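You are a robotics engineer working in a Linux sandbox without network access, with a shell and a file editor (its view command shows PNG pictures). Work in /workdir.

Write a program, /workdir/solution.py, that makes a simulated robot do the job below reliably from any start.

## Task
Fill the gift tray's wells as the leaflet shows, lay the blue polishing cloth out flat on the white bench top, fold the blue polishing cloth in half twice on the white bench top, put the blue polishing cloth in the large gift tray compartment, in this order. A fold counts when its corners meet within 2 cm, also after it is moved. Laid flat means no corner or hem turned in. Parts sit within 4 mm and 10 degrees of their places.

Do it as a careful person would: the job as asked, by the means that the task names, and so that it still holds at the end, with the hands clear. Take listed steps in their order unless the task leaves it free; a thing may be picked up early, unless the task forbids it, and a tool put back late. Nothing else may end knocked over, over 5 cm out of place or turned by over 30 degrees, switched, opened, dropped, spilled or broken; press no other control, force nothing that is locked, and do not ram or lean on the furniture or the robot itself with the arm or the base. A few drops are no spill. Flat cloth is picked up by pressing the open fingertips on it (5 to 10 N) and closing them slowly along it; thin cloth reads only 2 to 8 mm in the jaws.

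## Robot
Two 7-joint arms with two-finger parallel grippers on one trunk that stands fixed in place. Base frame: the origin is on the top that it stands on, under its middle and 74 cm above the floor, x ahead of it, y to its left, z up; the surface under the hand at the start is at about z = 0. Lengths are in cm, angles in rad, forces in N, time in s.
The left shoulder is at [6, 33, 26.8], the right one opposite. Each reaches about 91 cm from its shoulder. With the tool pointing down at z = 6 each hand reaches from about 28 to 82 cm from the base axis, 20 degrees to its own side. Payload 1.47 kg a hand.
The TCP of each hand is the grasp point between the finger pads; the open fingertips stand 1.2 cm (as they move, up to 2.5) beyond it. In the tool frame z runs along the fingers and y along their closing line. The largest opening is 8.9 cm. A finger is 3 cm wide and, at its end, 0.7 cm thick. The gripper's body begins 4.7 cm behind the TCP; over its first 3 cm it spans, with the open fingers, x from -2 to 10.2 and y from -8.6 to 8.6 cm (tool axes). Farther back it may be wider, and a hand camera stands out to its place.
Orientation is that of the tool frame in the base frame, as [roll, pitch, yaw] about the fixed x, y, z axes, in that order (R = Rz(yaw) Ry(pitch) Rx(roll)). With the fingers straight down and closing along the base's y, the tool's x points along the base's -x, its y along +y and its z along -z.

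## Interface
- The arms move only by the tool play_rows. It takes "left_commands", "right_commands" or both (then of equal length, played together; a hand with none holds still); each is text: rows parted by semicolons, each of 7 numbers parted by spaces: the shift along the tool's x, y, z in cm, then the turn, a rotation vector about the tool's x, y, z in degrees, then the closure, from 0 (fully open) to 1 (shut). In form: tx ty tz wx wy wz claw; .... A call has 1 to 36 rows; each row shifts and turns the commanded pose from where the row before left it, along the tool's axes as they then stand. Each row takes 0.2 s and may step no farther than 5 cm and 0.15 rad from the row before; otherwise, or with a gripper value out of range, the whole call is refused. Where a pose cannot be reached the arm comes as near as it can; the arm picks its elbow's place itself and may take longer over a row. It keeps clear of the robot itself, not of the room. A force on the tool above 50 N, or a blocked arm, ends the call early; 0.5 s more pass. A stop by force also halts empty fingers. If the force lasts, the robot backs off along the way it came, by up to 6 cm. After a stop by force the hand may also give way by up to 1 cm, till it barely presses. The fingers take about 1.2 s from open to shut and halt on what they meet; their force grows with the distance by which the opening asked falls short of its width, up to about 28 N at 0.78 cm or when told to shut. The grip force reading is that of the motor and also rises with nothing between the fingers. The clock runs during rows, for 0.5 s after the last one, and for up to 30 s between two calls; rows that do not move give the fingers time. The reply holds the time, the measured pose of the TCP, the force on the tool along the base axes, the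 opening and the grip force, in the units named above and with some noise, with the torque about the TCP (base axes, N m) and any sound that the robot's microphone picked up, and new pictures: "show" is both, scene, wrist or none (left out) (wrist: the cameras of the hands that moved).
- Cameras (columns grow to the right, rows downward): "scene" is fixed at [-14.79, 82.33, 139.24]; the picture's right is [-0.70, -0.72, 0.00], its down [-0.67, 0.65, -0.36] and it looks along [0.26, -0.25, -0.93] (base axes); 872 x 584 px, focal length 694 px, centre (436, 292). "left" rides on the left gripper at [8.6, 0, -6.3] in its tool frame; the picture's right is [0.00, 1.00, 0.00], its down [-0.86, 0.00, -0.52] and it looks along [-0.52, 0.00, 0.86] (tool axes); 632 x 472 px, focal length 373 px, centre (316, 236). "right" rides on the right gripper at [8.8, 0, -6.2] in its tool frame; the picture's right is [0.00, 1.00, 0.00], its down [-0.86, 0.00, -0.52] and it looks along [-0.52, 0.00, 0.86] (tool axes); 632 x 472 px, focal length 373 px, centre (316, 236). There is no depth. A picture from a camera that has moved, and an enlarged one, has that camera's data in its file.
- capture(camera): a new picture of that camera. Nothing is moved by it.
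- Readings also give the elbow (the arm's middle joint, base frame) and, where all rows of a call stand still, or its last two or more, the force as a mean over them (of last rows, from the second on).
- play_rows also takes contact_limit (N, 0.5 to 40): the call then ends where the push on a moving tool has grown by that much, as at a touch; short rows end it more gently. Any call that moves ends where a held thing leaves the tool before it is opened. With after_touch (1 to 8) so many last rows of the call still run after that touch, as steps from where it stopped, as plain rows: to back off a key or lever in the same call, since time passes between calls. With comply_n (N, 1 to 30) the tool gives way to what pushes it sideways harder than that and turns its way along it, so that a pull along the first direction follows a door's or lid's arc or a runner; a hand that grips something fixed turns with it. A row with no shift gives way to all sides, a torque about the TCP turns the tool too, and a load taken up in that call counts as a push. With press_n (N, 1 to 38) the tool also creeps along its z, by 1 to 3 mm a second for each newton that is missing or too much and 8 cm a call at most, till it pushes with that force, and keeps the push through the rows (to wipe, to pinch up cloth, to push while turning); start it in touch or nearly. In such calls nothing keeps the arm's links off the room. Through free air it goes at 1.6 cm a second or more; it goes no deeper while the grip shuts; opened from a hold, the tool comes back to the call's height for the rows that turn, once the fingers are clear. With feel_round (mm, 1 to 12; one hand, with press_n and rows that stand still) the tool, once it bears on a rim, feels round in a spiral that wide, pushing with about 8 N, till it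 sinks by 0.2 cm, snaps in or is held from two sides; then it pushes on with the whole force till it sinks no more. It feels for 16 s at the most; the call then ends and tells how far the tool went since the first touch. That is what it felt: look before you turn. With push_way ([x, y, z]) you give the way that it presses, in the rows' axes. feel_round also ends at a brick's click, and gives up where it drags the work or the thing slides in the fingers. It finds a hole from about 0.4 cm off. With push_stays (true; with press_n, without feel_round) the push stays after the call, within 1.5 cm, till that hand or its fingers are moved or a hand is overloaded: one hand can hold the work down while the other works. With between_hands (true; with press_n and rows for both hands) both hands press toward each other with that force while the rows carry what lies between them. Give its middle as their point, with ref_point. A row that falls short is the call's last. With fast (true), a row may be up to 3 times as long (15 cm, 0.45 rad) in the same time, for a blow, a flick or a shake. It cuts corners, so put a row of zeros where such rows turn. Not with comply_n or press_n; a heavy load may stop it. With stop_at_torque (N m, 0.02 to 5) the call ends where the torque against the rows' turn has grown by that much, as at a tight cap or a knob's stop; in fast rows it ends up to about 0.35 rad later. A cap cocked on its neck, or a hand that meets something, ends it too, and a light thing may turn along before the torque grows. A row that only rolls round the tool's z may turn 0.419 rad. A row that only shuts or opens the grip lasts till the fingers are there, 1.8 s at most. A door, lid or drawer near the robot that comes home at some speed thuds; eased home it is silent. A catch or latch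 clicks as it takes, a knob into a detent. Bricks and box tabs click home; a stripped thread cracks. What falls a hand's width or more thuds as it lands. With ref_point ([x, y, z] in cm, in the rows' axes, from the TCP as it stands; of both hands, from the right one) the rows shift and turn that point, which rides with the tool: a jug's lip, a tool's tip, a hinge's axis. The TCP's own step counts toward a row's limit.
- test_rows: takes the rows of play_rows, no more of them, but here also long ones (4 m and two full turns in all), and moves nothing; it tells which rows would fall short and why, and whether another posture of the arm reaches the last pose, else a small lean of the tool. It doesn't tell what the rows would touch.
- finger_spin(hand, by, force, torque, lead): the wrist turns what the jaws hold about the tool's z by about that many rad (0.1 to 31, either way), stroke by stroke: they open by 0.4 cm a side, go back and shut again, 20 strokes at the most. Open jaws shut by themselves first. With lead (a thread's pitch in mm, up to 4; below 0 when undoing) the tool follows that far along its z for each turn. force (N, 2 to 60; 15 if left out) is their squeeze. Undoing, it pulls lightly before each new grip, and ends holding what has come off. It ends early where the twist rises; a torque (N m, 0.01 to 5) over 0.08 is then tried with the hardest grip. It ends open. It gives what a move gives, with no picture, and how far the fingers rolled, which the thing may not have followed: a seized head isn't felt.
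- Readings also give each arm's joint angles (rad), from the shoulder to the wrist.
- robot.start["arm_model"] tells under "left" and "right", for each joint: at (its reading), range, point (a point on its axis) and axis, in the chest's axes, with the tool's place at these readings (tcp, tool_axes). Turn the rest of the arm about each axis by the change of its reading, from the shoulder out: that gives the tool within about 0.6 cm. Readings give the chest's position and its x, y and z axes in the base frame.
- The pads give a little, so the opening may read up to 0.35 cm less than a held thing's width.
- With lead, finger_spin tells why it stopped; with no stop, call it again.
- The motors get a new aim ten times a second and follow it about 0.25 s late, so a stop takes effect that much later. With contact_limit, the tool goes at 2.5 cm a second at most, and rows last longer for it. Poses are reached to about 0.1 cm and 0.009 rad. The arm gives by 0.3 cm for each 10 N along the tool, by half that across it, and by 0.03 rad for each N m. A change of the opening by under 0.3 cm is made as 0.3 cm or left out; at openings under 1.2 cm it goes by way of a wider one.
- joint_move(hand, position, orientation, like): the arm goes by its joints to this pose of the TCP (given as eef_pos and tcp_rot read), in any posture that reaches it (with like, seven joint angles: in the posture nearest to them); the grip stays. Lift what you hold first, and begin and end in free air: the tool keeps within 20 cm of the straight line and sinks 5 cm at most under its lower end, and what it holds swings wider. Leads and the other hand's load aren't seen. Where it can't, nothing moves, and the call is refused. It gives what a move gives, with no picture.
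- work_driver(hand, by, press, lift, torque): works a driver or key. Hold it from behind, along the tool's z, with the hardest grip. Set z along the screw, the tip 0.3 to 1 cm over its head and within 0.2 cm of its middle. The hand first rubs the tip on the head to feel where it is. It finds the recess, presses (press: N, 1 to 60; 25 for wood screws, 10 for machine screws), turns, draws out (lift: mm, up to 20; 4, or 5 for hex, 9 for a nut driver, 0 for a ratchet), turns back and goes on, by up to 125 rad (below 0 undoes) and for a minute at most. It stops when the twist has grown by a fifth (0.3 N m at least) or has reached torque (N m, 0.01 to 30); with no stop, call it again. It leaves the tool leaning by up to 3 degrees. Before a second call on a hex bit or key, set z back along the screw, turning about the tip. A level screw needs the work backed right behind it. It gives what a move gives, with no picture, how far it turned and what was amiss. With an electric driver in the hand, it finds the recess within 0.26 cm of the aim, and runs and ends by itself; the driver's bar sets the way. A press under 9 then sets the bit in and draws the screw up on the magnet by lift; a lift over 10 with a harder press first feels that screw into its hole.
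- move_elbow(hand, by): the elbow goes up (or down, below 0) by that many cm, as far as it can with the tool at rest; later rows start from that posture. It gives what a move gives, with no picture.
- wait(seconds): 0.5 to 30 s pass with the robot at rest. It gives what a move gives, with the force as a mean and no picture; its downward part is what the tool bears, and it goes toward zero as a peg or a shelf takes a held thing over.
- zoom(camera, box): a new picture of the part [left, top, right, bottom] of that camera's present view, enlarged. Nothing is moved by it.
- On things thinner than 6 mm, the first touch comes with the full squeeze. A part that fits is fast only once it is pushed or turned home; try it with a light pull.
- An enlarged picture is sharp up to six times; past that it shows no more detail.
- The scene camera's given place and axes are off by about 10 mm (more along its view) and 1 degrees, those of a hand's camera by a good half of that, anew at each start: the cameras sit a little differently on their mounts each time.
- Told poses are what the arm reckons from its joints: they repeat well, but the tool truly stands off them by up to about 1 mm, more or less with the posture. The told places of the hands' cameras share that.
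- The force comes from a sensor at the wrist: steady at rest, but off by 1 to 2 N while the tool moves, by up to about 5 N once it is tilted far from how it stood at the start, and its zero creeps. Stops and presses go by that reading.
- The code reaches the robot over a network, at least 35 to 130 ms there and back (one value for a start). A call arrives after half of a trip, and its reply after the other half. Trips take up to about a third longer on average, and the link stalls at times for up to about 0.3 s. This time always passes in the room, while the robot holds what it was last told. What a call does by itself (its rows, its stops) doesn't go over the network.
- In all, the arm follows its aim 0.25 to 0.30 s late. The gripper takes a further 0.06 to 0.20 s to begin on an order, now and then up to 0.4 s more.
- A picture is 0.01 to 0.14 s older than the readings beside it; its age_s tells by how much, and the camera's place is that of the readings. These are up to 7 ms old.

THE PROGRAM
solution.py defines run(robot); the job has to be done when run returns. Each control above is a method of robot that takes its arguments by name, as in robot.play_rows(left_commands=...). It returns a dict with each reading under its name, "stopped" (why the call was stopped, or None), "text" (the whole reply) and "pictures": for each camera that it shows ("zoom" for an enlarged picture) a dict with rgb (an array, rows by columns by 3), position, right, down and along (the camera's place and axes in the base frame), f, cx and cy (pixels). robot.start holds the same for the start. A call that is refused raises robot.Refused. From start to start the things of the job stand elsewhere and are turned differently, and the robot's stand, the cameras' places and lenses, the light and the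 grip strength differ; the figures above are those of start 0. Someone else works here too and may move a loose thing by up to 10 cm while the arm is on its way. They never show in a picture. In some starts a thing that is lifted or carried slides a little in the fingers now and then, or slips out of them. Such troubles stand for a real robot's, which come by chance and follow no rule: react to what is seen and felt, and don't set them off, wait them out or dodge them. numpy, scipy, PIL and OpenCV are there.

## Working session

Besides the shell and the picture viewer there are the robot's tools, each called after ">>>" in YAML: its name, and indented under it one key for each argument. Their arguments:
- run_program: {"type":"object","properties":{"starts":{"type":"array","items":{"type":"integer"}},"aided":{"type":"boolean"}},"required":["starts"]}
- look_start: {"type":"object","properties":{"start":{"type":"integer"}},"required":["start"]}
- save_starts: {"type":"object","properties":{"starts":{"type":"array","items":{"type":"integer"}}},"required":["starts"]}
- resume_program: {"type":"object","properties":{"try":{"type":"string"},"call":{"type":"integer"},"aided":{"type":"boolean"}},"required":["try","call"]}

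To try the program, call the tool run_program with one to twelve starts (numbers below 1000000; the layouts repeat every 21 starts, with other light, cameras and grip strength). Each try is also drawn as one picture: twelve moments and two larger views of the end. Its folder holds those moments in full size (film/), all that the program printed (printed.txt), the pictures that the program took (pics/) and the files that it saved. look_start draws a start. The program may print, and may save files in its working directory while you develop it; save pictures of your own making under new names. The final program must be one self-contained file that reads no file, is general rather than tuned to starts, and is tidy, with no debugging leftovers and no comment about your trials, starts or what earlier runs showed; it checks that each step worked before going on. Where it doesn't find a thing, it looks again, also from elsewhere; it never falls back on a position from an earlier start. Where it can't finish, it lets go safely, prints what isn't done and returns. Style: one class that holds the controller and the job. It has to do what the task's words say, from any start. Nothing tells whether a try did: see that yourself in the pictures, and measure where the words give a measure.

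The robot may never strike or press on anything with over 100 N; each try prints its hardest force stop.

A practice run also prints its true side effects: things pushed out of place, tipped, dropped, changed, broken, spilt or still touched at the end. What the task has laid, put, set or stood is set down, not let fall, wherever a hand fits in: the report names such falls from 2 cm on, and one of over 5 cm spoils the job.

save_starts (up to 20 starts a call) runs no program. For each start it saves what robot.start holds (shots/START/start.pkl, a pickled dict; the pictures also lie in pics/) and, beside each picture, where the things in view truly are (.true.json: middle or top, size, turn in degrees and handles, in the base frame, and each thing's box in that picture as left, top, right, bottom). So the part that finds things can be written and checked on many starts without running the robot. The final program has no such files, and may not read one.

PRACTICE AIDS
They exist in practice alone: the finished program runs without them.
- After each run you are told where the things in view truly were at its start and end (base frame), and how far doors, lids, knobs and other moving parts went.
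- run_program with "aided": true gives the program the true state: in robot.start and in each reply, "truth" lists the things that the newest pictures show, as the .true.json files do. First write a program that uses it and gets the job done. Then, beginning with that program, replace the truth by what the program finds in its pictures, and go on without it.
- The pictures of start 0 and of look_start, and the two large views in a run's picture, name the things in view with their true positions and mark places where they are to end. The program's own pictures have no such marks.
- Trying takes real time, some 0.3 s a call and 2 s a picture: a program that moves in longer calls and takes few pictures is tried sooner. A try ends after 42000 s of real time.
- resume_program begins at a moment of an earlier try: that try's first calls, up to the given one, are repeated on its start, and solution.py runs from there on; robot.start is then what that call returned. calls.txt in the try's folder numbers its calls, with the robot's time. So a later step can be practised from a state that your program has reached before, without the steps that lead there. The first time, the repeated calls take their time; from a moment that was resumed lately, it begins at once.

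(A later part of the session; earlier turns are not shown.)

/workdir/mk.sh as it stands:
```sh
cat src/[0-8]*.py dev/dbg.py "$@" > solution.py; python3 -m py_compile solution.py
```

```bash
cd /workdir && cat src/70_fold.py; cat dev/dbg.py dev/e39.py dev/e43.py dev/off.py dev/fake.py dev/fallen.py dev/st.py
```

```text
    # ------------------------------------------------------------------ folding and stowing the cloth

    def fold_lengthwise(self, frame):
        """Pinch up the cloth along its middle so that it hangs double, and draw it down with its hems trailing."""
        way = heading([1, -1, -1, 1] @ frame.corners) - 90
        reaches = {LEFT: self.fold_reach(frame), RIGHT: -self.fold_grips[0]}
        apart = reaches[LEFT] - reaches[RIGHT]
        spots = {hand: SimpleNamespace(xy=frame.middle + turned([0.17, reach], way), inward=way) for hand, reach in reaches.items()}
        self.touch_down(spots, dict.fromkeys(SIDE, way - 90), 2.0, 4.0, 0.0)
        if not self.pinch(spots, 4.0, 0.0) or max(map(self.width, SIDE)) > 0.38:
            self.play({hand: [self.pose(hand)] * 14 for hand in SIDE}, np.linspace(0.0, 5.0, 14).clip(1.3, 4.4), press_n=8)
            self.fold_grips.reverse()
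            raise RuntimeError("the cloth's middle couldn't be pinched into a single pleat")
        self.steer(SIDE, [[raised(self.tips(hand), 3.0) for hand in SIDE], self.abreast(4, 10, apart, (-90, -90), 5)], 1.8)
        arc = [(9.5, 14.5, 8, 14), (8.5, 13, 8, 13), (3.5, 11.6, 8, 10), (-1.5, 10, 8, 10), (-5.3, 7, 10, 15), (-8, 3.5, 15, 17), (-9.3, 1.2, 17, 20)]
        self.steer(SIDE, [self.abreast(along, z, apart, (-90, -90), splay, back) for along, z, splay, back in arc], 1.5)
        self.slip_off(SIDE, -toward(LANE[2]), 1.0)

    def slide(self, *places):
        """Press on the folded cloth and slide it through places of [x, y, heading of its leading side]."""
        def pressing(x, y, lead):
            lean = np.interp(length([x, y] - SHOULDER[LEFT][:2]), [15, 28], [25, 0])
            return tip_pose((x, y), 0.3 + 1.5 * np.sin(np.radians(lean)), lead - 270, lean * toward(lead - 90), 5.0)

        flat = self.steps([pose_at(place, 0, place[2]) for place in [*places[:1] * 4, *places]], 2.0, 5.0)
        path = np.array([pressing(*pose[[0, 1, 3]]) for pose in flat])
        if self.margin({LEFT: path}, 5.0) < -0.7:
            raise RuntimeError("no room to slide the cloth")
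        self.travel(LEFT, shifted(path[0], z=2.0), 5.0)
        self.lower(LEFT, path[0][2] - 0.6, 3, 0.25)
        self.play({LEFT: shifted(path, z=self.pose(LEFT)[2] - path[0][2])}, press_n=7)
        self.play({LEFT: [shifted(self.pose(LEFT), z=z) for z in (0.7, 1.5, 1.5, 1.5)]})
        self.lift_off([LEFT])

    def see_folded(self, folds, about, xy=None):
        """The frame of the cloth, which should lie folded so many times, lengthwise along about this heading."""
        close = [pose_at(np.add(xy, [0, aside]), 32, -90, (0, lean)) for aside, lean in [(7, -10), (11, 0)] if xy is not None]
        frame = frame_of(self.see_cloth(first=close), about)
        if frame.stray > 2.5 or abs(frame.sides - CLOTH_SIDE / np.array([2, folds, 2, folds])).max() > 2.5:
            raise RuntimeError("the cloth isn't folded neatly")
        return frame

    def slide_to_edge(self, frame):
        """Slide the folded cloth between the arm's foot and the tray, till its frame's near side overhangs the bench.

        Gives the middles of that side and of the opposite one.
        """
        foot = SHOULDER[LEFT][1] + 6.3
        y = min(foot + 11.0, (foot + min(self.on_tray([-16.25, -10.0])[1], self.on_tray([-5.0, -10.0])[1])) / 2)
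        size = frame.sides[1::2].mean()
        for tried in range(6):
            far, way = frame.corners[:2].mean(0), toward(frame.heading)
            spot, goal = np.r_[far - (size - 7) * way, frame.heading + 180], [FRONT_EDGE_X - OVERHANG + 7, y, 180]
            if (abs(spot - goal) < np.array([0.5, 1.5, 5]) * (1 + tried / 4)).all():
                return far - size * way, far
            places = [[31, 38, 95], [22, y - 6, 140], [17, y - 2, 165], [13, y, 180]] if spot[0] > 27 else [goal]
            self.slide(spot, *places)
            frame = self.see_folded(round(CLOTH_SIDE / size), 0, (places[-1][0] + size / 2 - 4, y))
        raise RuntimeError("the cloth couldn't be slid to the edge")

    def take_overhang(self, y):
        """Grip the overhanging cloth by its faces, flat enough to clamp all its layers. Gives the place of the grip."""
        def beside(out, aside, z, lean):
            return tip_pose((FRONT_EDGE_X - out, y + aside), z, -90, (-lean, 0))

        self.travel(LEFT, beside(7.5, 0, 8, 60), 6.0)
        for aside, z in [(0, 0.1), (-1.2, -0.6), (0.8, 0.7), (-2.3, 0.1), (-0.5, -0.9)]:
            self.move(LEFT, beside(7.5, aside, 1.0, 78))
            self.play({LEFT: self.steps([self.pose(LEFT), beside(0.7, aside, z, 78)], 1.0)}, contact_limit=4)
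            self.grip(LEFT, 0.0, 6)
            self.grip(LEFT, 0.0, 2)
            if self.holds_cloth([LEFT]) and self.width(LEFT) < 0.6:
                return self.tips(LEFT)[:2]
            self.grip(LEFT, 6.0)
        self.move(LEFT, beside(7.5, 0, 1.0, 78), beside(7.5, 0, 8, 60))
        raise RuntimeError("the overhanging cloth couldn't be gripped")

    def fold_across(self, near, far):
        """Lay the doubled cloth's overhanging end on its other end."""
        start = self.take_overhang(near[1] + CORNER_SIDE)
        change = far + (start - near) * [-1, 1] - [0.35, 0.4] - start
        arc = [(0.06, 3.5, -60), (0.24, 8, -35), (0.5, 9.5, -5), (0.8, 7.3, 22), (1, 3.8, 40), (1, 1.6, 45)]
        self.steer([LEFT], [[pose_at(start + share * change, z, -90, (lean, 1.5 * z - 2))] for share, z, lean in arc], 1.8)
        self.slip_off([LEFT], toward(0), 1.0)
        self.pat(far + [[-1.8, 0], [-1.8, 5.2]])

    def slip_off(self, hands, out, rise):
        """Open the leaning hands a little, and draw their lower fingers out from under the cloth."""
        ways = []
        for pose in map(self.pose, hands):
            across = axes_of(pose)[:, 1]
            freed = pose + np.r_[0.9 * np.sign(across[2]) * across, 0, 0, 0]
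            ways.append([pose, pose, freed, freed, shifted(freed, 3.2 * out, rise), shifted(freed, 4.2 * out, 5.5)])
        self.follow(dict(zip(hands, self.steps(np.swapaxes(ways, 0, 1), 0.7).swapaxes(0, 1))), 1.8)

    def pat(self, places):
        """Press the folded cloth's layers together at these places."""
        for xy in places:
            above = tip_pose(xy, 5.0, -90)
            self.travel(LEFT, above, 1.3)
            self.lower(LEFT, above[2] - 4.7, 3, 0.3)
            self.move(LEFT, above)

    def lay_in_tray(self, near):
        """Lift the cloth by its overhanging back, and draw it down into the compartment with its corners trailing.

        The fingers stay nearly level, so that the layers droop on each other and don't fan out.
        """
        y = self.take_overhang(near[1] + CORNER_SIDE)[1]
        self.move(LEFT, *(tip_pose((x, y + aside), z, -98, (-70, 0)) for x, aside, z in [(-3, 0, 6), (2, 1, 12), (6, 6, 16)]), step=2.5)
        out = toward(self.tray[2] + 180)
        arc = [(8, 16, -98), (8.5, 12.5, -98), (5, 11, -98), (1, 9, -98), (-3, 6, -94), (-5.6, 3.2, -90)]
        way = [tip_pose(self.on_tray(COMPARTMENT + [x, y - near[1]]), z, self.tray[2] + yaw, 70 * out) for x, z, yaw in arc]
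        self.move(LEFT, way[0])
        self.move(LEFT, *way[1:], step=1.5)
        self.slip_off([LEFT], out, 1.6)
        self.go_home(LEFT)
        self.pat(self.on_tray(COMPARTMENT + [[-6.3, -4], [-6.3, 4], [4, 4.7]]))


import pickle as _pk, time as _tm, sys as _sys, traceback as _tb
np.set_printoptions(precision=2, suppress=True, linewidth=200)
_log = open('log.txt', 'w')
def LOG(*a): print(*a, file=_log, flush=True)
class Spy:
    def __init__(s, robot):
        s.r = robot; s.start = robot.start; s.Refused = robot.Refused; s.n = 0; s.st = dict(robot.start); s.truth = robot.start.get('truth'); s.t0 = _tm.time(); s.job = None
    def __getattr__(s, name):
        f = getattr(s.r, name)
        def call(**k):
            who = '>'.join(x.name for x in _tb.extract_stack()[-7:-1] if x.name not in ('g', 'play', 'follow', 'run', '<module>', 'main', '_run_module_as_main', '_run_code', '<lambda>', '<listcomp>'))
            if _tm.time()-s.t0 > CAP: raise TimeoutError('cap')
            r = f(**k); s.n += 1
            s.truth = r.get('truth', s.truth)
            if name in ('capture', 'zoom'):
                pic = list(r['pictures'].values())[0]
                _pk.dump({**{a: b for a, b in pic.items() if a != 'rgb'}, 'cam': k['camera'], 'truth': s.truth, 'who': who, 'job': {a: b for a, b in vars(s.job).items() if a not in ('robot', 'now')} if s.job else None,
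                          'png': cv2.imencode('.png', pic['rgb'])[1], 'st': {a: b for a, b in s.st.items() if a not in ('pictures', 'truth')}}, open(f'c{s.n:03d}.pkl', 'wb'))
                LOG(f'#{s.n} cap {k["camera"]} {who}')
                if 'see_cloth' in who: s.cloth()
            else:
                s.st.update(r)
                hands = [h for h in ('left', 'right') if h+'_commands' in k or k.get('hand') == h]
                for h in hands:
                    LOG(f"#{s.n} [{_tm.time()-s.t0:.0f}s t={s.st['t']:.0f}] {who} {h[0]} {pose_of(s.st[h+'_eef_pos'], Rotation.from_euler('xyz', s.st[h+'_tcp_rot']).as_matrix())} z={s.st[h+'_eef_pos'][2]} F={np.array(s.st[h+'_contact_force'])} M={np.array(s.st[h+'_moment'])*100} w={s.st[h+"_width"]},g={s.st[h+'_grip_force']} q3,7={s.st[h+'_joint angles'][2]:.1f},{s.st[h+'_joint angles'][6]:.1f}")
                for h in hands if s.job else []:
                    a = sweep(h, s.st[h+'_joint angles'], [pose_of(s.st[h+'_eef_pos'], Rotation.from_euler('xyz', s.st[h+'_tcp_rot']).as_matrix())], 1, [])
                    d = (box_distance(a.centres, *SILL)-a.radii).min()
                    if d < 0.35: LOG('    !! NEAR SILL %.2f' % d, h, who[-30:])
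                for l in r['text'].split('\n'):
                    if not l.startswith(('t:', 'left_', 'right_', 'chest', 'head pan', 'stops so', 'hardest', 'truth')) and ('joints allow' not in l or 'out of reach' in l) and 'push on the' not in l and 'as much as was asked' not in l: LOG('    !!', l.replace("out of reach, approached as far as the arm can", "OOR")[:250])
            return r
        return call
    def things(s, name): return [t for t in s.truth or [] if name in t['name']]
    def cloth(s):
        for t in s.things('polishing cloth'): LOG('CLOTH', t['own_corners'], 'open', t['lies_open'], 'top', t['top_z']); return np.array(t['own_corners'])
def begin(robot):
    spy = Spy(robot); j = GiftPacker(spy); spy.job = j
    for h in SHOULDER:
        if robot.start[h+'_grip_force'] > 5: j.opening[h] = 0.0
    j.clutter['shirt'] = [(20, -8, 11, 11)]
    return spy, j
def trace(*names):
    def wrapm(name):
        f = getattr(GiftPacker, name)
        def g(*a, **k):
            r = f(*a, **k)
            def fmt(v):
                if isinstance(v, SimpleNamespace): return '{'+' '.join(f'{a}={fmt(b)}' for a, b in vars(v).items() if np.size(b) < 13)+'}'
                if isinstance(v, (list, tuple)): return '['+' '.join(map(fmt, v))+']'
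                return f'{v:.2f}' if isinstance(v, (float, np.floating)) else str(v).replace('\n', '')
            LOG('   =', name, fmt(r), a[0].tray if name in ('track_tray', 'calibrate') else '')
            return r
        setattr(GiftPacker, name, g)
    for n in names: wrapm(n)
def guarded(f):
    def run(robot):
        try: f(robot)
        except Exception as e: LOG('FAIL', _tb.format_exc()); print('FAIL', repr(e))
    return run
def snap(*names):
    def wrapm(name):
        f = getattr(GiftPacker, name)
        def g(j, hands, *a, **k):
            r = f(j, hands, *a, **k)
            for h in hands: j.robot.capture(camera=h)
            return r
        setattr(GiftPacker, name, g)
    for n in names: wrapm(n)
def watch(*names):
    play = GiftPacker.play
    def g(j, paths, *a, **k):
        r = play(j, paths, *a, **k); st = [x.name for x in _tb.extract_stack()]
        if any(all(p in st for p in n.split('>')) for n in names) and 'travel' not in st and 'touch_down' not in st:
            for h in paths: j.robot.capture(camera=h)
            j.robot.cloth()
        return r
    g.__code__ = g.__code__.replace(co_name='g'); GiftPacker.play = g
_fo = frame_of
def frame_of(cloth, *a):
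    f = _fo(cloth, *a)
    if hasattr(cloth, 'told'): return f
    cloth.told = 1; LOG('FRAME area %.2f' % (cloth.area/28.7**2), 'mid', f.middle, 'h %.0f' % f.heading, 'sides', f.sides, 'skew %.1f stray %.1f' % (f.skew, f.stray), 'blunt', length(cloth.outline-f.corners[:,None]).min(1)); return f
class suppress:
    def __init__(s, *e): s.e = e
    def __enter__(s): pass
    def __exit__(s, t, e, tb):
        if t and issubclass(t, s.e): return True
def short(j, f):
    C = j.robot.cloth(); out = []
    for c in f.corners:
        i = length(C[:,:2]-c).argmin(); out.append('c%d %.1f z%.1f' % (i, (c-C[i,:2]) @ unit(c-f.middle), C[i,2]))
    LOG('SHORT', ' | '.join(out))
class RuntimeError(RuntimeError):
    def __init__(s, *a): super().__init__(*a); LOG('    !! RAISE', *a, '>'.join(x.name for x in _tb.extract_stack()[-6:-1] if x.name != 'g'))
_sm = GiftPacker.stroke_out
def _smooth(j, h, flaw): LOG('SMOOTH %d %.1f' % (round(wrap(flaw.inward+180-LANE[2])/45)*45, flaw.lack)); _sm(j, h, flaw)
GiftPacker.stroke_out = _smooth
_sc = GiftPacker.see_corner
def _seec(j, c):
    r = _sc(j, c); C = j.robot.cloth(); t = ''
    if C is not None: i = length(C[:,:2]-r.xy).argmin(); d = turned(C[i,:2]-r.xy, -r.inward); t = 'c%d in %.1f lat %.1f z %.1f' % (i, *d, C[i,2])
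    LOG('CORNER %d lack %.2f h %.1f' % (round(wrap(c.inward+180-LANE[2])/45)*45, r.lack, r.height), t); return r
GiftPacker.see_corner = _seec
_uc = GiftPacker.uncurl
def _unc(j, c): LOG('UNCURL'); _uc(j, c)
GiftPacker.uncurl = _unc
_ft = find_tray
def find_tray(v): r = _ft(v); LOG('TRAY', r); return r
CAP = 6000
_fw = GiftPacker.fill_wells
GiftPacker.fill_wells = lambda j: (_fw(j), LOG('FILLED', j.filled))
_fl = GiftPacker.fold_lengthwise
GiftPacker.fold_lengthwise = lambda j, f: (short(j, f), _fl(j, f))
@guarded
def run(robot):
    s, j = begin(robot); j.clutter = {}
    trace('hang', 'bite'); watch('fold_lengthwise>steer', 'fold_across>slip_off', 'fold_across>steer', 'lay_in_tray>move')
    j.work(); print('DONE')
@guarded
def run(robot):
    s, j = resume(robot); watch('topple_ring>grip', 'topple_ring>move')
    j.fill_wells(); j.go_home(LEFT); print('DONE')
import glob, pickle, sys
src=''.join(open(f).read() for f in sorted(glob.glob('/workdir/src/[0-8]*.py')))
exec(compile(src,'src','exec'))
np.set_printoptions(precision=2, suppress=True, linewidth=200)
P = lambda *a: np.array((list(a)+[0, 0])[:6], float)
def offline(n=1):
    return GiftPacker(SimpleNamespace(start=pickle.load(open(f'/workdir/shots/{n}/start.pkl','rb'))))
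sys.path[:0]=['/workdir/dev','/workdir']
from geo import load
from montage import montage
def vload(j, f):
    p = load(f); j.now.update(p['st']); v = j.view_of(p['cam'], p); v.truth = p['truth']; v.rgb = p['rgb']; v.file = f; v.p = p; return v
KIND = {'brooch mount':'brooch','polish phial':'phial','pill pot':'pot','thimble':'thimble','napkin ring':'ring'}
def restore(f):
    p = load(f); j = offline(); vars(j).update(p['job']); return j, vload(j, f)
def why(j, v, kind, floor=0.0):
    for px in outlines(v, *part_colour(v, kind), convex=kind!="phial"):
        flat = to_level(v, px, 2.2+floor); f = robust_fit(lambda x: part_errors(v, PARTS[kind], px, x, floor), flat.mean(0))
        print(v.file[-8:], kind, px.mean(0), f.x, 'area %.2f' % (area(flat)/PARTS[kind].width**2), stands_out(v, kind, px), 'err', np.percentile(abs(f.fun), [50, 75]), 'room %.1f' % j.room_distance(np.linspace([*flat.mean(0), 2.2+floor], v.origin, 30)).min())
def show(v, kind, c, floor=0.0, size=110):
    q0 = np.round(to_pixels(v, np.r_[c, floor+2.0])); k = 330/size
    im = cv2.resize(cv2.getRectSubPix(v.rgb[..., ::-1].copy(), (size, size), tuple(q0-.5)), None, fx=k, fy=k, interpolation=cv2.INTER_CUBIC); im = (255*(im/255.)**0.7).astype(np.uint8)
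    for px in outlines(v, *part_colour(v, kind), convex=kind!="phial"):
        for q in px: cv2.circle(im, tuple(((q-q0+size/2)*k).astype(int)), 1, (0, 255, 0))
    for z, r in PARTS[kind].profile:
        for q in to_pixels(v, at_height(c+r*toward(np.arange(0, 360, 8.)), floor+z)): cv2.circle(im, tuple(((q-q0+size/2)*k).astype(int)), 0, (255, 255, 0))
    return im
class Fake:
    """kinematic stand-in"""
    def __init__(s,j): s.j=j
def fake(j):
    import time
    t=[time.time()]
    def play(paths,openings=None,**o):
        m=j.margins({h:np.array(p) for h,p in paths.items()}).min()
        for h,p in paths.items():
            p=np.array(p); st=np.vstack([j.pose(h),p]); A=axes_of(st)
            assert length(np.diff(st[:,:3],axis=0)).max()<5 and Rotation.from_matrix(A[:-1].transpose(0,2,1)@A[1:]).magnitude().max()<0.15
            if openings is not None: j.opening[h]=np.ravel(openings)[-1]; j.now[h+'_width']=max(0.3,j.opening[h])
            p[-1,2]=max(p[-1,2],2.5*-axes_of(p[-1])[2,2])
            j.now[h+'_joint angles']=sweep(h,j.now[h+'_joint angles'],p,1,[]).joints; j.now[h+'_eef_pos']=p[-1,:3]; j.now[h+'_tcp_rot']=Rotation.from_matrix(axes_of(p[-1])).as_euler('xyz')
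        import traceback
        print('%.0fs'%(time.time()-t[0]),'>'.join(x.name for x in traceback.extract_stack()[-5:-1] if x.name not in('<module>','follow','move'))[-40:],'m=%.1f'%m,*[np.round(j.pose(h)).astype(int) for h in paths]); t[0]=time.time(); return False
    j.play=play
def explain(j,h,way,width=4.6):
    lead=j.steps([j.pose(h),way[0]],8.0,25.0); P_=np.array([*lead,*j.steps(way,1.5)]); a=sweep(h,j.now[h+'_joint angles'],P_,width,[]); n=len(lead)-1
    print(np.round(way[0]),'joint %.1f room %.1f clutter %.1f'%(a.room[n:].min(),(j.room_distance(a.centres)-a.radii)[n:].min(),(j.clutter_distance(a.centres)-a.radii)[n:].min()),'all %.1f'%j.margin({h:way},width),a.joints)
_bw=GiftPacker.best_way
def bw(j,h,ways,width,*a,**k):
    try: return _bw(j,h,ways,width,*a,**k)
    except RuntimeError:
        print(j.now[h+'_joint angles'])
        for w in ways[:6]: explain(j,h,w,width)
        raise
GiftPacker.best_way=bw
def _gh(j,h):
    j.travel(h,HOME[h]); home=HOME[h]; q=[np.radians(heading(home[:2] - SHOULDER[h][:2])) * JOINT_SENSE[h][0], -0.3, 0.0, 2.3, 0.0, 1.1, 0.0]
    j.now[h+'_joint angles']=sweep(h,q,np.tile(home,(3,1)),OPEN,[]).joints
GiftPacker.go_home=_gh
exec(open('/workdir/dev/off.py').read())
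CASES=[]
for r,n,name in (('101_start70',160,'thimble'),('102_start1',80,'phial'),('105_start78',212,'ring'),('101_start64',82,'pot'),('096_start60',151,'ring'),('105_start83',103,'thimble')):
    fs=[f for f in sorted(glob.glob(f'/workdir/runs/{r}/c*.pkl')) if int(f.split('/c')[-1][:-4])>n][:10]
    T=sorted([t for f in fs for t in load(f)['truth'] or [] if name in t['name']],key=lambda t:t.get('tilt',0))[-1]
    CASES.append((r,name,fs,T))
import sys,glob,pickle
# states for resuming: RUN_startN[:call] ...
S={}
for a in sys.argv[1:]:
    run,call=(a+':99999').split(':')[:2]
    fs=[f for f in sorted(glob.glob(f'/workdir/runs/{run}/c*.pkl'),key=lambda f:int(f.split('/c')[-1][:-4])) if int(f.split('/c')[-1][:-4])<=int(call)]
    p=pickle.load(open(fs[-1],'rb'))['job']; S[run.split('start')[1]]={k:p[k] for k in ('mount','white','tray','leaflet','clutter','filled','loose')}
open('/workdir/dev/state.py','w').write('STATE = _pk.loads(%r)\n'%pickle.dumps(S)+'''import os, re
START = re.findall(r'start(\\d+)', os.getcwd())[-1]
def resume(robot):
    s, j = begin(robot); vars(j).update(STATE[START])
    if len(j.filled) == 6: j.clutter.pop('cloth', None)
    return s, j
''')
```

```bash
cd /workdir && sh mk.sh dev/e39.py && cp -r src src_117 && nproc && free -g && df -h . | tail -1
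```

```text
2
               total        used        free      shared  buff/cache   available
Mem:               3           0           3           0           0           3
Swap:              0           0           0
/dev/vda        252G   10G   72G  13% /
```

>>> run_program:
  starts: [87,88,89,90,91,92,93,94,95,96,97,98]
  aided: true

```text
start 87: the program ran to its end; ended at 1399 s after 676 calls; force stops 0; side effects: none; picture: runs/117_start87/film.png
truly, at the start (base frame, cm): gift tray middle [24.7, 80.4, 1.1], turned -92.0 degrees; thimble middle [38.3, 28.3, 1.4], turned -91.0 degrees; napkin ring middle [34.8, 64.1, 1.4], turned -72.0 degrees; pill pot middle [27.7, 32.4, 1.6], turned -110.0 degrees; polish phial middle [28.1, 52.6, 2.6], turned -91.0 degrees; brooch mount middle [4.1, 95.1, 1.3], turned -110.0 degrees; blue polishing cloth middle [19.5, 44.7, 1.6], its own corners [[13.7, 49.4, 0.1], [9.6, 43.4, 1.0], [29.2, 41.0, 0.1], [22.7, 53.4, 0.1]], 26% lying open; white bench top top [29.6, 19.2, 0.0], turned -90.0 degrees; large gift tray compartment top [18.5, 80.6, 0.4], turned -92.0 degrees; yellow t-shirt middle [19.9, -7.1, 3.2], its own corners (two of the hem, then the upper outer ends) [[12.0, -7.5, 0.1], [19.2, -6.7, 0.1], [24.8, -16.9, 0.1], [14.4, 0.6, 0.1]], the middle of its top edge [28.3, -9.3, 0.5], 20% lying open
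truly, at the end (base frame, cm): gift tray middle [24.8, 80.4, 1.1], turned -92.0 degrees; napkin ring middle [31.5, 86.6, 1.9], turned -127.0 degrees; thimble middle [31.3, 80.1, 1.9], turned -105.0 degrees; napkin ring middle [31.2, 73.8, 1.9], turned -81.0 degrees; pill pot middle [37.7, 86.4, 2.1], turned -97.0 degrees; polish phial middle [37.4, 80.0, 3.1], turned -90.0 degrees; brooch mount middle [37.2, 73.7, 1.8], turned -92.0 degrees; blue polishing cloth middle [18.2, 81.2, 0.8], its own corners [[24.7, 88.2, 0.7], [24.8, 88.5, 0.7], [24.1, 88.4, 1.1], [25.0, 87.2, 0.6]], 26% lying open; white bench top top [29.6, 19.2, 0.0], turned -90.0 degrees; large gift tray compartment top [18.5, 80.6, 0.4], turned -92.0 degrees; yellow t-shirt middle [19.9, -7.1, 3.2], its own corners (two of the hem, then the upper outer ends) [[12.0, -7.5, 0.1], [19.2, -6.7, 0.1], [24.8, -16.9, 0.1], [14.4, 0.6, 0.1]], the middle of its top edge [28.3, -9.3, 0.5], 20% lying open; leaflet middle [53.0, 70.0, 13.3], turned -90.0 degrees
DONE

start 88: the program ran to its end; ended at 1170 s after 560 calls; force stops 0; side effects: none; picture: runs/117_start88/film.png
truly, at the start (base frame, cm): gift tray middle [17.0, 79.8, 1.1], turned -86.0 degrees; napkin ring middle [31.5, 54.1, 1.4], turned -62.0 degrees; thimble middle [26.7, 22.9, 1.4], turned -83.0 degrees; napkin ring middle [27.5, 64.3, 1.4], turned -63.0 degrees; pill pot middle [44.6, 34.2, 1.6], turned -109.0 degrees; polish phial middle [37.8, 55.9, 2.6], turned -105.0 degrees; brooch mount middle [9.8, 95.5, 1.3], turned -82.0 degrees; blue polishing cloth middle [19.5, 44.7, 1.6], its own corners [[13.7, 49.4, 0.1], [9.6, 43.4, 1.0], [29.2, 41.0, 0.1], [22.7, 53.4, 0.1]], 26% lying open; white bench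 top top [29.6, 19.2, 0.0], turned -90.0 degrees; large gift tray compartment top [10.7, 79.3, 0.4], turned -86.0 degrees; yellow t-shirt middle [19.9, -7.1, 3.2], its own corners (two of the hem, then the upper outer ends) [[12.0, -7.5, 0.1], [19.2, -6.7, 0.1], [24.8, -16.9, 0.1], [14.4, 0.6, 0.1]], the middle of its top edge [28.3, -9.3, 0.5], 20% lying open
truly, at the end (base frame, cm): gift tray middle [17.1, 79.8, 1.1], turned -86.0 degrees; napkin ring middle [24.2, 73.9, 1.9], turned -78.0 degrees; thimble middle [23.6, 80.3, 1.9], turned -23.0 degrees; napkin ring middle [23.1, 86.6, 1.9], turned -78.0 degrees; pill pot middle [29.3, 87.2, 2.1], turned -154.0 degrees; polish phial middle [29.7, 80.7, 3.1], turned -105.0 degrees; brooch mount middle [30.1, 74.4, 1.8], turned -86.0 degrees; blue polishing cloth middle [10.2, 79.8, 1.0], its own corners [[16.3, 87.4, 0.6], [16.4, 86.9, 0.7], [16.9, 86.9, 1.3], [15.3, 85.5, 1.0]], 25% lying open; white bench top top [29.6, 19.2, 0.0], turned -90.0 degrees; large gift tray compartment top [10.8, 79.3, 0.4], turned -86.0 degrees; yellow t-shirt middle [19.9, -7.1, 3.2], its own corners (two of the hem, then the upper outer ends) [[12.0, -7.5, 0.1], [19.2, -6.7, 0.1], [24.8, -16.9, 0.1], [14.4, 0.6, 0.1]], the middle of its top edge [28.3, -9.3, 0.5], 20% lying open; leaflet middle [52.6, 62.2, 13.3], turned -88.0 degrees
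DONE

start 89: the program ran to its end; ended at 1821 s after 889 calls; force stops 0; side effects: none; picture: runs/117_start89/film.png
truly, at the start (base frame, cm): gift tray middle [13.6, 73.7, 1.1], turned -96.0 degrees; napkin ring middle [33.0, 42.6, 1.4], turned -74.0 degrees; thimble middle [39.7, 36.6, 1.4], turned -113.0 degrees; napkin ring middle [36.8, 64.6, 1.4], turned -93.0 degrees; pill pot middle [42.6, 31.7, 1.6], turned -91.0 degrees; polish phial middle [36.3, 50.4, 2.6], turned -119.0 degrees; brooch mount middle [20.8, 93.0, 1.3], turned -80.0 degrees; blue polishing cloth middle [19.5, 44.7, 1.6], its own corners [[13.7, 49.4, 0.1], [9.6, 43.4, 1.0], [29.2, 41.0, 0.1], [22.7, 53.4, 0.1]], 26% lying open; white bench top top [29.6, 19.2, 0.0], turned -90.0 degrees; large gift tray compartment top [7.4, 74.4, 0.4], turned -96.0 degrees; yellow t-shirt middle [19.9, -7.1, 3.2], its own corners (two of the hem, then the upper outer ends) [[12.0, -7.5, 0.1], [19.2, -6.7, 0.1], [24.8, -16.9, 0.1], [14.4, 0.6, 0.1]], the middle of its top edge [28.3, -9.3, 0.5], 20% lying open
truly, at the end (base frame, cm): gift tray middle [13.6, 73.6, 1.1], turned -96.0 degrees; napkin ring middle [20.9, 79.3, 1.9], turned -74.0 degrees; thimble middle [20.1, 72.9, 1.9], turned -127.0 degrees; napkin ring middle [19.6, 66.6, 1.9], turned -77.0 degrees; pill pot middle [26.9, 78.6, 2.1], turned 134.0 degrees; polish phial middle [26.2, 72.3, 3.1], turned -118.0 degrees; brooch mount middle [25.6, 65.9, 1.8], turned -96.0 degrees; blue polishing cloth middle [6.5, 74.8, 0.8], its own corners [[14.1, 81.2, 1.1], [14.0, 81.1, 1.1], [13.1, 80.7, 2.0], [13.7, 80.2, 0.6]], 26% lying open; white bench top top [29.6, 19.2, 0.0], turned -90.0 degrees; large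 gift tray compartment top [7.4, 74.3, 0.4], turned -96.0 degrees; yellow t-shirt middle [19.9, -7.1, 3.2], its own corners (two of the hem, then the upper outer ends) [[12.0, -7.5, 0.1], [19.2, -6.7, 0.1], [24.8, -16.9, 0.1], [14.4, 0.6, 0.1]], the middle of its top edge [28.3, -9.3, 0.5], 20% lying open; leaflet middle [50.5, 73.5, 13.3], turned -90.0 degrees
DONE

start 90: the program ran to its end; ended at 776 s after 394 calls; force stops 0; side effects: none; picture: runs/117_start90/film.png
truly, at the start (base frame, cm): gift tray middle [14.4, 67.2, 1.1], turned -78.0 degrees; napkin ring middle [37.0, 52.8, 1.4], turned -93.0 degrees; thimble middle [31.0, 26.9, 1.4], turned -69.0 degrees; napkin ring middle [36.8, 63.3, 1.4], turned -87.0 degrees; pill pot middle [43.8, 41.3, 1.6], turned -58.0 degrees; polish phial middle [31.4, 50.9, 2.6], turned -102.0 degrees; brooch mount middle [2.7, 91.4, 1.3], turned -71.0 degrees; blue polishing cloth middle [19.5, 44.7, 1.6], its own corners [[13.6, 49.4, 0.1], [9.6, 43.4, 1.0], [29.2, 41.0, 0.1], [22.7, 53.4, 0.1]], 26% lying open; white bench top top [29.6, 19.2, 0.0], turned -90.0 degrees; large gift tray compartment top [8.3, 65.9, 0.4], turned -78.0 degrees; yellow t-shirt middle [19.9, -7.1, 3.2], its own corners (two of the hem, then the upper outer ends) [[12.0, -7.5, 0.1], [19.2, -6.7, 0.1], [24.8, -16.9, 0.1], [14.4, 0.6, 0.1]], the middle of its top edge [28.3, -9.3, 0.5], 20% lying open; leaflet middle [51.3, 68.9, 13.3], turned -90.0 degrees
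truly, at the end (base frame, cm): gift tray middle [14.4, 67.2, 1.1], turned -78.0 degrees; napkin ring middle [22.2, 62.3, 1.9], turned -107.0 degrees; thimble middle [20.8, 68.5, 1.9], turned -70.0 degrees; napkin ring middle [19.6, 74.7, 1.9], turned -99.0 degrees; pill pot middle [25.5, 76.1, 2.1], turned -119.0 degrees; polish phial middle [26.9, 69.9, 3.1], turned -101.0 degrees; brooch mount middle [28.1, 63.5, 1.8], turned -78.0 degrees; blue polishing cloth middle [7.0, 66.2, 0.9], its own corners [[10.6, 74.9, 0.6], [12.2, 73.9, 1.5], [13.8, 73.7, 1.5], [11.4, 73.9, 0.6]], 27% lying open; large gift tray compartment top [8.3, 65.9, 0.4], turned -78.0 degrees; yellow t-shirt middle [19.9, -7.1, 3.2], its own corners (two of the hem, then the upper outer ends) [[12.0, -7.5, 0.1], [19.2, -6.7, 0.1], [24.8, -16.9, 0.1], [14.4, 0.6, 0.1]], the middle of its top edge [28.3, -9.3, 0.5], 20% lying open; leaflet middle [51.3, 68.9, 13.3], turned -90.0 degrees
DONE

start 91: the program ran to its end; ended at 747 s after 392 calls; force stops 0; side effects: none; picture: runs/117_start91/film.png
truly, at the start (base frame, cm): gift tray middle [20.7, 79.8, 1.1], turned -89.0 degrees; napkin ring middle [35.0, 50.7, 1.4], turned -63.0 degrees; thimble middle [33.5, 27.1, 1.4], turned -67.0 degrees; napkin ring middle [31.0, 58.5, 1.4], turned -74.0 degrees; pill pot middle [44.1, 35.2, 1.6], turned -71.0 degrees; polish phial middle [38.5, 59.9, 2.6], turned -85.0 degrees; brooch mount middle [5.3, 96.3, 1.3], turned -58.0 degrees; blue polishing cloth middle [19.5, 44.7, 1.6], its own corners [[13.7, 49.4, 0.1], [9.6, 43.4, 1.0], [29.2, 41.0, 0.1], [22.7, 53.4, 0.1]], 26% lying open; white bench top top [29.6, 19.2, 0.0], turned -90.0 degrees; large gift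 tray compartment top [14.4, 79.7, 0.4], turned -89.0 degrees; yellow t-shirt middle [19.9, -7.1, 3.2], its own corners (two of the hem, then the upper outer ends) [[12.0, -7.5, 0.1], [19.2, -6.7, 0.1], [24.8, -16.9, 0.1], [14.4, 0.6, 0.1]], the middle of its top edge [28.3, -9.3, 0.5], 20% lying open
truly, at the end (base frame, cm): gift tray middle [20.7, 79.7, 1.1], turned -89.0 degrees; napkin ring middle [27.5, 73.5, 1.9], turned -77.0 degrees; thimble middle [27.2, 79.8, 1.9], turned -67.0 degrees; napkin ring middle [27.2, 86.3, 1.9], turned -89.0 degrees; pill pot middle [33.3, 86.4, 2.1], turned -161.0 degrees; polish phial middle [33.4, 80.0, 3.1], turned -85.0 degrees; brooch mount middle [33.5, 73.6, 1.8], turned -89.0 degrees; blue polishing cloth middle [13.4, 80.3, 0.8], its own corners [[19.9, 87.7, 0.6], [18.9, 87.7, 0.6], [20.2, 87.0, 1.3], [20.5, 87.1, 1.3]], 26% lying open; white bench top top [29.6, 19.2, 0.0], turned -90.0 degrees; large gift tray compartment top [14.4, 79.6, 0.4], turned -89.0 degrees; yellow t-shirt middle [19.9, -7.1, 3.2], its own corners (two of the hem, then the upper outer ends) [[12.0, -7.5, 0.1], [19.2, -6.7, 0.1], [24.8, -16.9, 0.1], [14.4, 0.6, 0.1]], the middle of its top edge [28.3, -9.3, 0.5], 20% lying open; leaflet middle [52.7, 68.6, 13.3], turned -90.0 degrees
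DONE

start 92: the program ran to its end; ended at 1797 s after 837 calls; force stops 0; side effects: none; picture: runs/117_start92/film.png
truly, at the start (base frame, cm): gift tray middle [14.2, 80.4, 1.1], turned -94.0 degrees; napkin ring middle [25.6, 55.0, 1.4], turned -91.0 degrees; thimble middle [38.7, 29.5, 1.4], turned -56.0 degrees; napkin ring middle [37.0, 64.5, 1.4], turned -52.0 degrees; pill pot middle [31.5, 32.2, 1.6], turned -99.0 degrees; polish phial middle [35.2, 48.3, 2.6], turned -126.0 degrees; brooch mount middle [14.2, 96.0, 1.3], turned -99.0 degrees; blue polishing cloth middle [19.5, 44.7, 1.6], its own corners [[13.7, 49.4, 0.1], [9.6, 43.4, 1.0], [29.2, 41.0, 0.1], [22.7, 53.4, 0.1]], 26% lying open; white bench top top [29.6, 19.2, 0.0], turned -90.0 degrees; large gift tray compartment top [8.0, 80.9, 0.4], turned -94.0 degrees; yellow t-shirt middle [19.9, -7.1, 3.2], its own corners (two of the hem, then the upper outer ends) [[12.0, -7.5, 0.1], [19.2, -6.7, 0.1], [24.8, -16.9, 0.1], [14.4, 0.6, 0.1]], the middle of its top edge [28.3, -9.3, 0.5], 20% lying open
truly, at the end (base frame, cm): gift tray middle [14.2, 80.4, 1.1], turned -94.0 degrees; napkin ring middle [21.3, 86.4, 1.9], turned -106.0 degrees; thimble middle [20.7, 79.8, 1.9], turned -69.0 degrees; napkin ring middle [20.3, 73.5, 1.9], turned -67.0 degrees; pill pot middle [27.3, 85.8, 2.1], turned 127.0 degrees; polish phial middle [26.9, 79.5, 3.1], turned -126.0 degrees; brooch mount middle [26.4, 73.1, 1.8], turned -94.0 degrees; blue polishing cloth middle [7.3, 81.3, 0.9], its own corners [[14.6, 87.9, 0.7], [15.0, 87.4, 0.7], [14.3, 87.5, 1.9], [14.4, 87.3, 0.7]], 26% lying open; white bench top top [29.6, 19.2, 0.0], turned -90.0 degrees; large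 gift tray compartment top [8.0, 80.9, 0.4], turned -94.0 degrees; yellow t-shirt middle [19.9, -7.1, 3.2], its own corners (two of the hem, then the upper outer ends) [[12.0, -7.5, 0.1], [19.2, -6.7, 0.1], [24.8, -16.9, 0.1], [14.4, 0.6, 0.1]], the middle of its top edge [28.3, -9.3, 0.5], 20% lying open; leaflet middle [51.9, 72.7, 13.3], turned -87.0 degrees
DONE

start 93: the program ran to its end; ended at 954 s after 494 calls; force stops 0; side effects: none; picture: runs/117_start93/film.png
truly, at the start (base frame, cm): gift tray middle [15.0, 74.0, 1.1], turned -75.0 degrees; napkin ring middle [31.2, 50.0, 1.4], turned -95.0 degrees; thimble middle [34.2, 33.5, 1.4], turned -115.0 degrees; napkin ring middle [37.9, 64.7, 1.4], turned -90.0 degrees; pill pot middle [38.3, 43.2, 1.6], turned -102.0 degrees; polish phial middle [49.6, 45.0, 2.6], turned -76.0 degrees; brooch mount middle [24.7, 98.0, 1.3], turned -74.0 degrees; blue polishing cloth middle [19.5, 44.7, 1.6], its own corners [[13.7, 49.4, 0.1], [9.6, 43.4, 1.0], [29.2, 41.0, 0.1], [22.7, 53.4, 0.1]], 26% lying open; white bench top top [29.6, 19.2, 0.0], turned -90.0 degrees; large gift tray compartment top [9.0, 72.4, 0.4], turned -75.0 degrees; yellow t-shirt middle [19.9, -7.1, 3.2], its own corners (two of the hem, then the upper outer ends) [[12.0, -7.5, 0.1], [19.2, -6.7, 0.1], [24.8, -16.9, 0.1], [14.4, 0.6, 0.1]], the middle of its top edge [28.3, -9.3, 0.5], 20% lying open
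truly, at the end (base frame, cm): gift tray middle [15.1, 73.8, 1.1], turned -75.0 degrees; napkin ring middle [19.8, 81.7, 1.9], turned -95.0 degrees; thimble middle [21.4, 75.6, 1.9], turned -114.0 degrees; napkin ring middle [23.1, 69.4, 1.9], turned -91.0 degrees; pill pot middle [25.7, 83.3, 2.1], turned 163.0 degrees; polish phial middle [27.3, 77.1, 3.1], turned -45.0 degrees; brooch mount middle [29.0, 70.9, 1.8], turned -75.0 degrees; blue polishing cloth middle [7.8, 72.7, 0.8], its own corners [[11.8, 81.6, 0.6], [11.8, 81.3, 0.7], [13.4, 80.9, 0.6], [12.4, 80.2, 1.3]], 27% lying open; large gift tray compartment top [9.0, 72.2, 0.4], turned -75.0 degrees; yellow t-shirt middle [19.9, -7.1, 3.2], its own corners (two of the hem, then the upper outer ends) [[12.0, -7.5, 0.1], [19.2, -6.7, 0.1], [24.8, -16.9, 0.1], [14.4, 0.6, 0.1]], the middle of its top edge [28.3, -9.3, 0.5], 20% lying open; leaflet middle [52.9, 71.5, 13.3], turned -87.0 degrees
DONE

start 94: the program ran to its end; ended at 780 s after 408 calls; force stops 0; side effects: none; picture: runs/117_start94/film.png
truly, at the start (base frame, cm): gift tray middle [24.9, 80.3, 1.1], turned -89.0 degrees; napkin ring middle [33.2, 41.3, 1.4], turned -97.0 degrees; thimble middle [40.9, 29.3, 1.4], turned -88.0 degrees; napkin ring middle [31.5, 56.0, 1.4], turned -83.0 degrees; pill pot middle [44.9, 37.1, 1.6], turned -89.0 degrees; polish phial middle [38.7, 61.0, 2.6], turned -83.0 degrees; brooch mount middle [12.9, 96.8, 1.3], turned -71.0 degrees; blue polishing cloth middle [19.5, 44.7, 1.6], its own corners [[13.7, 49.4, 0.1], [9.6, 43.4, 1.0], [29.2, 41.0, 0.1], [22.7, 53.4, 0.1]], 26% lying open; white bench top top [29.6, 19.2, 0.0], turned -90.0 degrees; large gift tray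 compartment top [18.7, 80.2, 0.4], turned -89.0 degrees; yellow t-shirt middle [19.9, -7.1, 3.2], its own corners (two of the hem, then the upper outer ends) [[12.0, -7.5, 0.1], [19.2, -6.7, 0.1], [24.8, -16.9, 0.1], [14.4, 0.6, 0.1]], the middle of its top edge [28.3, -9.3, 0.5], 20% lying open
truly, at the end (base frame, cm): gift tray middle [24.9, 80.3, 1.1], turned -89.0 degrees; napkin ring middle [31.5, 74.0, 1.9], turned -98.0 degrees; thimble middle [31.5, 80.4, 1.9], turned -103.0 degrees; napkin ring middle [31.5, 86.9, 1.9], turned -99.0 degrees; pill pot middle [37.6, 86.9, 2.1], turned -146.0 degrees; polish phial middle [37.6, 80.5, 3.1], turned -83.0 degrees; brooch mount middle [37.6, 74.1, 1.8], turned -89.0 degrees; blue polishing cloth middle [18.1, 80.7, 0.8], its own corners [[24.6, 87.6, 0.9], [24.0, 87.9, 0.6], [24.3, 88.0, 1.7], [24.7, 87.7, 1.5]], 26% lying open; white bench top top [29.6, 19.2, 0.0], turned -90.0 degrees; large gift tray compartment top [18.7, 80.2, 0.4], turned -89.0 degrees; yellow t-shirt middle [19.9, -7.1, 3.2], its own corners (two of the hem, then the upper outer ends) [[12.0, -7.5, 0.1], [19.2, -6.7, 0.1], [24.8, -16.9, 0.1], [14.4, 0.6, 0.1]], the middle of its top edge [28.3, -9.3, 0.5], 20% lying open; leaflet middle [53.1, 67.6, 13.3], turned -89.0 degrees
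DONE

start 95: the program ran to its end; ended at 702 s after 385 calls; force stops 0; side effects: none; picture: runs/117_start95/film.png
truly, at the start (base frame, cm): gift tray middle [15.0, 78.2, 1.1], turned -91.0 degrees; napkin ring middle [26.8, 54.3, 1.4], turned -104.0 degrees; thimble middle [33.0, 47.3, 1.4], turned -53.0 degrees; napkin ring middle [35.7, 69.5, 1.4], turned -110.0 degrees; pill pot middle [29.1, 33.1, 1.6], turned -98.0 degrees; polish phial middle [34.8, 62.6, 2.6], turned -94.0 degrees; brooch mount middle [25.1, 95.2, 1.3], turned -101.0 degrees; blue polishing cloth middle [19.5, 44.7, 1.6], its own corners [[13.7, 49.4, 0.1], [9.6, 43.4, 1.0], [29.2, 41.0, 0.1], [22.7, 53.4, 0.1]], 26% lying open; white bench top top [29.6, 19.2, 0.0], turned -90.0 degrees; large gift tray compartment top [8.7, 78.4, 0.4], turned -91.0 degrees; yellow t-shirt middle [19.9, -7.1, 3.2], its own corners (two of the hem, then the upper outer ends) [[12.0, -7.5, 0.1], [19.2, -6.7, 0.1], [24.8, -16.9, 0.1], [14.4, 0.6, 0.1]], the middle of its top edge [28.3, -9.3, 0.5], 20% lying open
truly, at the end (base frame, cm): gift tray middle [15.1, 78.2, 1.1], turned -91.0 degrees; napkin ring middle [21.6, 71.6, 1.9], turned -146.0 degrees; thimble middle [21.8, 78.1, 1.9], turned -68.0 degrees; napkin ring middle [21.8, 84.4, 1.9], turned -110.0 degrees; pill pot middle [27.9, 84.3, 2.1], turned -99.0 degrees; polish phial middle [27.8, 77.9, 3.1], turned -94.0 degrees; brooch mount middle [27.6, 71.5, 1.8], turned -91.0 degrees; blue polishing cloth middle [8.3, 78.9, 0.9], its own corners [[14.3, 85.9, 0.6], [13.3, 85.9, 0.6], [15.1, 85.6, 1.8], [15.5, 85.4, 1.0]], 26% lying open; large gift tray compartment top [8.9, 78.3, 0.4], turned -91.0 degrees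; yellow t-shirt middle [19.9, -7.1, 3.2], its own corners (two of the hem, then the upper outer ends) [[12.0, -7.5, 0.1], [19.2, -6.7, 0.1], [24.8, -16.9, 0.1], [14.4, 0.6, 0.1]], the middle of its top edge [28.3, -9.3, 0.5], 20% lying open; leaflet middle [52.1, 68.8, 13.3], turned -87.0 degrees
DONE

start 96: the program ran to its end; ended at 1508 s after 695 calls; force stops 0; side effects: none; picture: runs/117_start96/film.png
truly, at the start (base frame, cm): gift tray middle [14.8, 70.1, 1.1], turned -89.0 degrees; napkin ring middle [46.3, 39.4, 1.4], turned -96.0 degrees; thimble middle [34.2, 31.3, 1.4], turned -99.0 degrees; napkin ring middle [29.3, 53.7, 1.4], turned -64.0 degrees; pill pot middle [37.3, 43.7, 1.6], turned -57.0 degrees; polish phial middle [38.7, 61.4, 2.6], turned -96.0 degrees; brooch mount middle [22.2, 87.4, 1.3], turned -58.0 degrees; blue polishing cloth middle [19.5, 44.7, 1.6], its own corners [[13.6, 49.4, 0.1], [9.6, 43.4, 1.0], [29.2, 41.0, 0.1], [22.7, 53.4, 0.1]], 26% lying open; white bench top top [29.6, 19.2, 0.0], turned -90.0 degrees; large gift tray compartment top [8.5, 70.0, 0.4], turned -89.0 degrees; yellow t-shirt middle [19.9, -7.1, 3.2], its own corners (two of the hem, then the upper outer ends) [[12.0, -7.5, 0.1], [19.2, -6.7, 0.1], [24.8, -16.9, 0.1], [14.4, 0.6, 0.1]], the middle of its top edge [28.3, -9.3, 0.5], 20% lying open
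truly, at the end (base frame, cm): gift tray middle [14.8, 70.0, 1.1], turned -89.0 degrees; blue polishing cloth middle [31.6, 26.5, 0.3], its own corners [[43.1, 37.8, 1.3], [32.8, 11.8, 0.4], [32.5, 10.8, 1.7], [43.2, 35.6, 1.0]], 50% lying open; white bench top top [29.6, 19.2, 0.0], turned -90.0 degrees; yellow t-shirt middle [19.9, -7.1, 3.2], its own corners (two of the hem, then the upper outer ends) [[12.0, -7.5, 0.1], [19.2, -6.7, 0.1], [24.8, -16.9, 0.1], [14.4, 0.6, 0.1]], the middle of its top edge [28.3, -9.3, 0.5], 20% lying open; leaflet middle [52.6, 72.6, 13.3], turned -91.0 degrees
FAIL RuntimeError('the left hand fell short of its goal')

start 97: the program ran to its end; ended at 900 s after 477 calls; force stops 0; side effects: none; picture: runs/117_start97/film.png
truly, at the start (base frame, cm): gift tray middle [22.8, 80.4, 1.1], turned -95.0 degrees; napkin ring middle [29.4, 58.1, 1.4], turned -91.0 degrees; thimble middle [32.0, 25.1, 1.4], turned -76.0 degrees; napkin ring middle [34.8, 64.9, 1.4], turned -70.0 degrees; pill pot middle [42.9, 38.7, 1.6], turned -109.0 degrees; polish phial middle [43.1, 45.4, 2.6], turned -81.0 degrees; brooch mount middle [11.8, 95.6, 1.3], turned -85.0 degrees; blue polishing cloth middle [19.5, 44.7, 1.6], its own corners [[13.7, 49.4, 0.1], [9.6, 43.4, 1.0], [29.2, 41.0, 0.1], [22.7, 53.4, 0.1]], 26% lying open; white bench top top [29.6, 19.2, 0.0], turned -90.0 degrees; large gift tray compartment top [16.6, 80.9, 0.4], turned -95.0 degrees; yellow t-shirt middle [19.9, -7.1, 3.2], its own corners (two of the hem, then the upper outer ends) [[12.0, -7.5, 0.1], [19.2, -6.7, 0.1], [24.8, -16.9, 0.1], [14.4, 0.6, 0.1]], the middle of its top edge [28.3, -9.3, 0.5], 20% lying open
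truly, at the end (base frame, cm): gift tray middle [22.9, 80.4, 1.1], turned -95.0 degrees; napkin ring middle [30.1, 86.3, 1.9], turned -106.0 degrees; thimble middle [29.5, 79.9, 1.9], turned -91.0 degrees; napkin ring middle [29.0, 73.5, 1.9], turned -85.0 degrees; pill pot middle [36.1, 85.7, 2.1], turned 41.0 degrees; polish phial middle [35.6, 79.5, 3.1], turned -82.0 degrees; brooch mount middle [35.1, 73.0, 1.8], turned -4.0 degrees; blue polishing cloth middle [16.2, 81.4, 0.9], its own corners [[22.9, 87.1, 1.5], [23.3, 88.1, 0.6], [23.5, 87.8, 0.6], [22.1, 87.5, 0.6]], 26% lying open; white bench top top [29.6, 19.2, 0.0], turned -90.0 degrees; large gift tray compartment top [16.7, 80.9, 0.4], turned -95.0 degrees; yellow t-shirt middle [19.9, -7.1, 3.2], its own corners (two of the hem, then the upper outer ends) [[12.0, -7.5, 0.1], [19.2, -6.7, 0.1], [24.8, -16.9, 0.1], [14.4, 0.6, 0.1]], the middle of its top edge [28.3, -9.3, 0.5], 20% lying open; leaflet middle [52.2, 73.4, 13.3], turned -92.0 degrees
DONE

start 98: the program ran to its end; ended at 772 s after 414 calls; force stops 0; side effects: none; picture: runs/117_start98/film.png
truly, at the start (base frame, cm): gift tray middle [14.9, 71.1, 1.1], turned -92.0 degrees; napkin ring middle [36.1, 49.4, 1.4], turned -109.0 degrees; thimble middle [30.4, 24.3, 1.4], turned -89.0 degrees; napkin ring middle [36.3, 67.4, 1.4], turned -83.0 degrees; pill pot middle [30.3, 31.7, 1.6], turned -124.0 degrees; polish phial middle [35.7, 58.0, 2.6], turned -80.0 degrees; brooch mount middle [3.9, 86.7, 1.3], turned -104.0 degrees; blue polishing cloth middle [19.5, 44.7, 1.6], its own corners [[13.6, 49.4, 0.1], [9.6, 43.4, 1.0], [29.2, 41.0, 0.1], [22.7, 53.4, 0.1]], 26% lying open; white bench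 top top [29.6, 19.2, 0.0], turned -90.0 degrees; large gift tray compartment top [8.7, 71.3, 0.4], turned -92.0 degrees; yellow t-shirt middle [19.9, -7.1, 3.2], its own corners (two of the hem, then the upper outer ends) [[12.0, -7.5, 0.1], [19.2, -6.7, 0.1], [24.8, -16.9, 0.1], [14.4, 0.6, 0.1]], the middle of its top edge [28.3, -9.3, 0.5], 20% lying open
truly, at the end (base frame, cm): gift tray middle [15.0, 71.0, 1.1], turned -92.0 degrees; napkin ring middle [21.9, 77.2, 1.9], turned -123.0 degrees; thimble middle [21.7, 70.8, 1.9], turned -104.0 degrees; napkin ring middle [21.4, 64.4, 1.9], turned -99.0 degrees; pill pot middle [27.9, 77.0, 2.1], turned 131.0 degrees; polish phial middle [27.7, 70.5, 3.1], turned -80.0 degrees; brooch mount middle [27.5, 64.3, 1.8], turned -92.0 degrees; blue polishing cloth middle [8.2, 71.9, 0.9], its own corners [[15.1, 79.3, 0.6], [12.7, 79.1, 0.6], [15.0, 78.7, 1.3], [15.2, 78.4, 1.3]], 26% lying open; white bench top top [29.6, 19.2, 0.0], turned -90.0 degrees; large gift tray compartment top [8.8, 71.2, 0.4], turned -92.0 degrees; yellow t-shirt middle [19.9, -7.1, 3.2], its own corners (two of the hem, then the upper outer ends) [[12.0, -7.5, 0.1], [19.2, -6.7, 0.1], [24.8, -16.9, 0.1], [14.4, 0.6, 0.1]], the middle of its top edge [28.3, -9.3, 0.5], 20% lying open; leaflet middle [51.5, 63.0, 13.3], turned -90.0 degrees
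DONE
```

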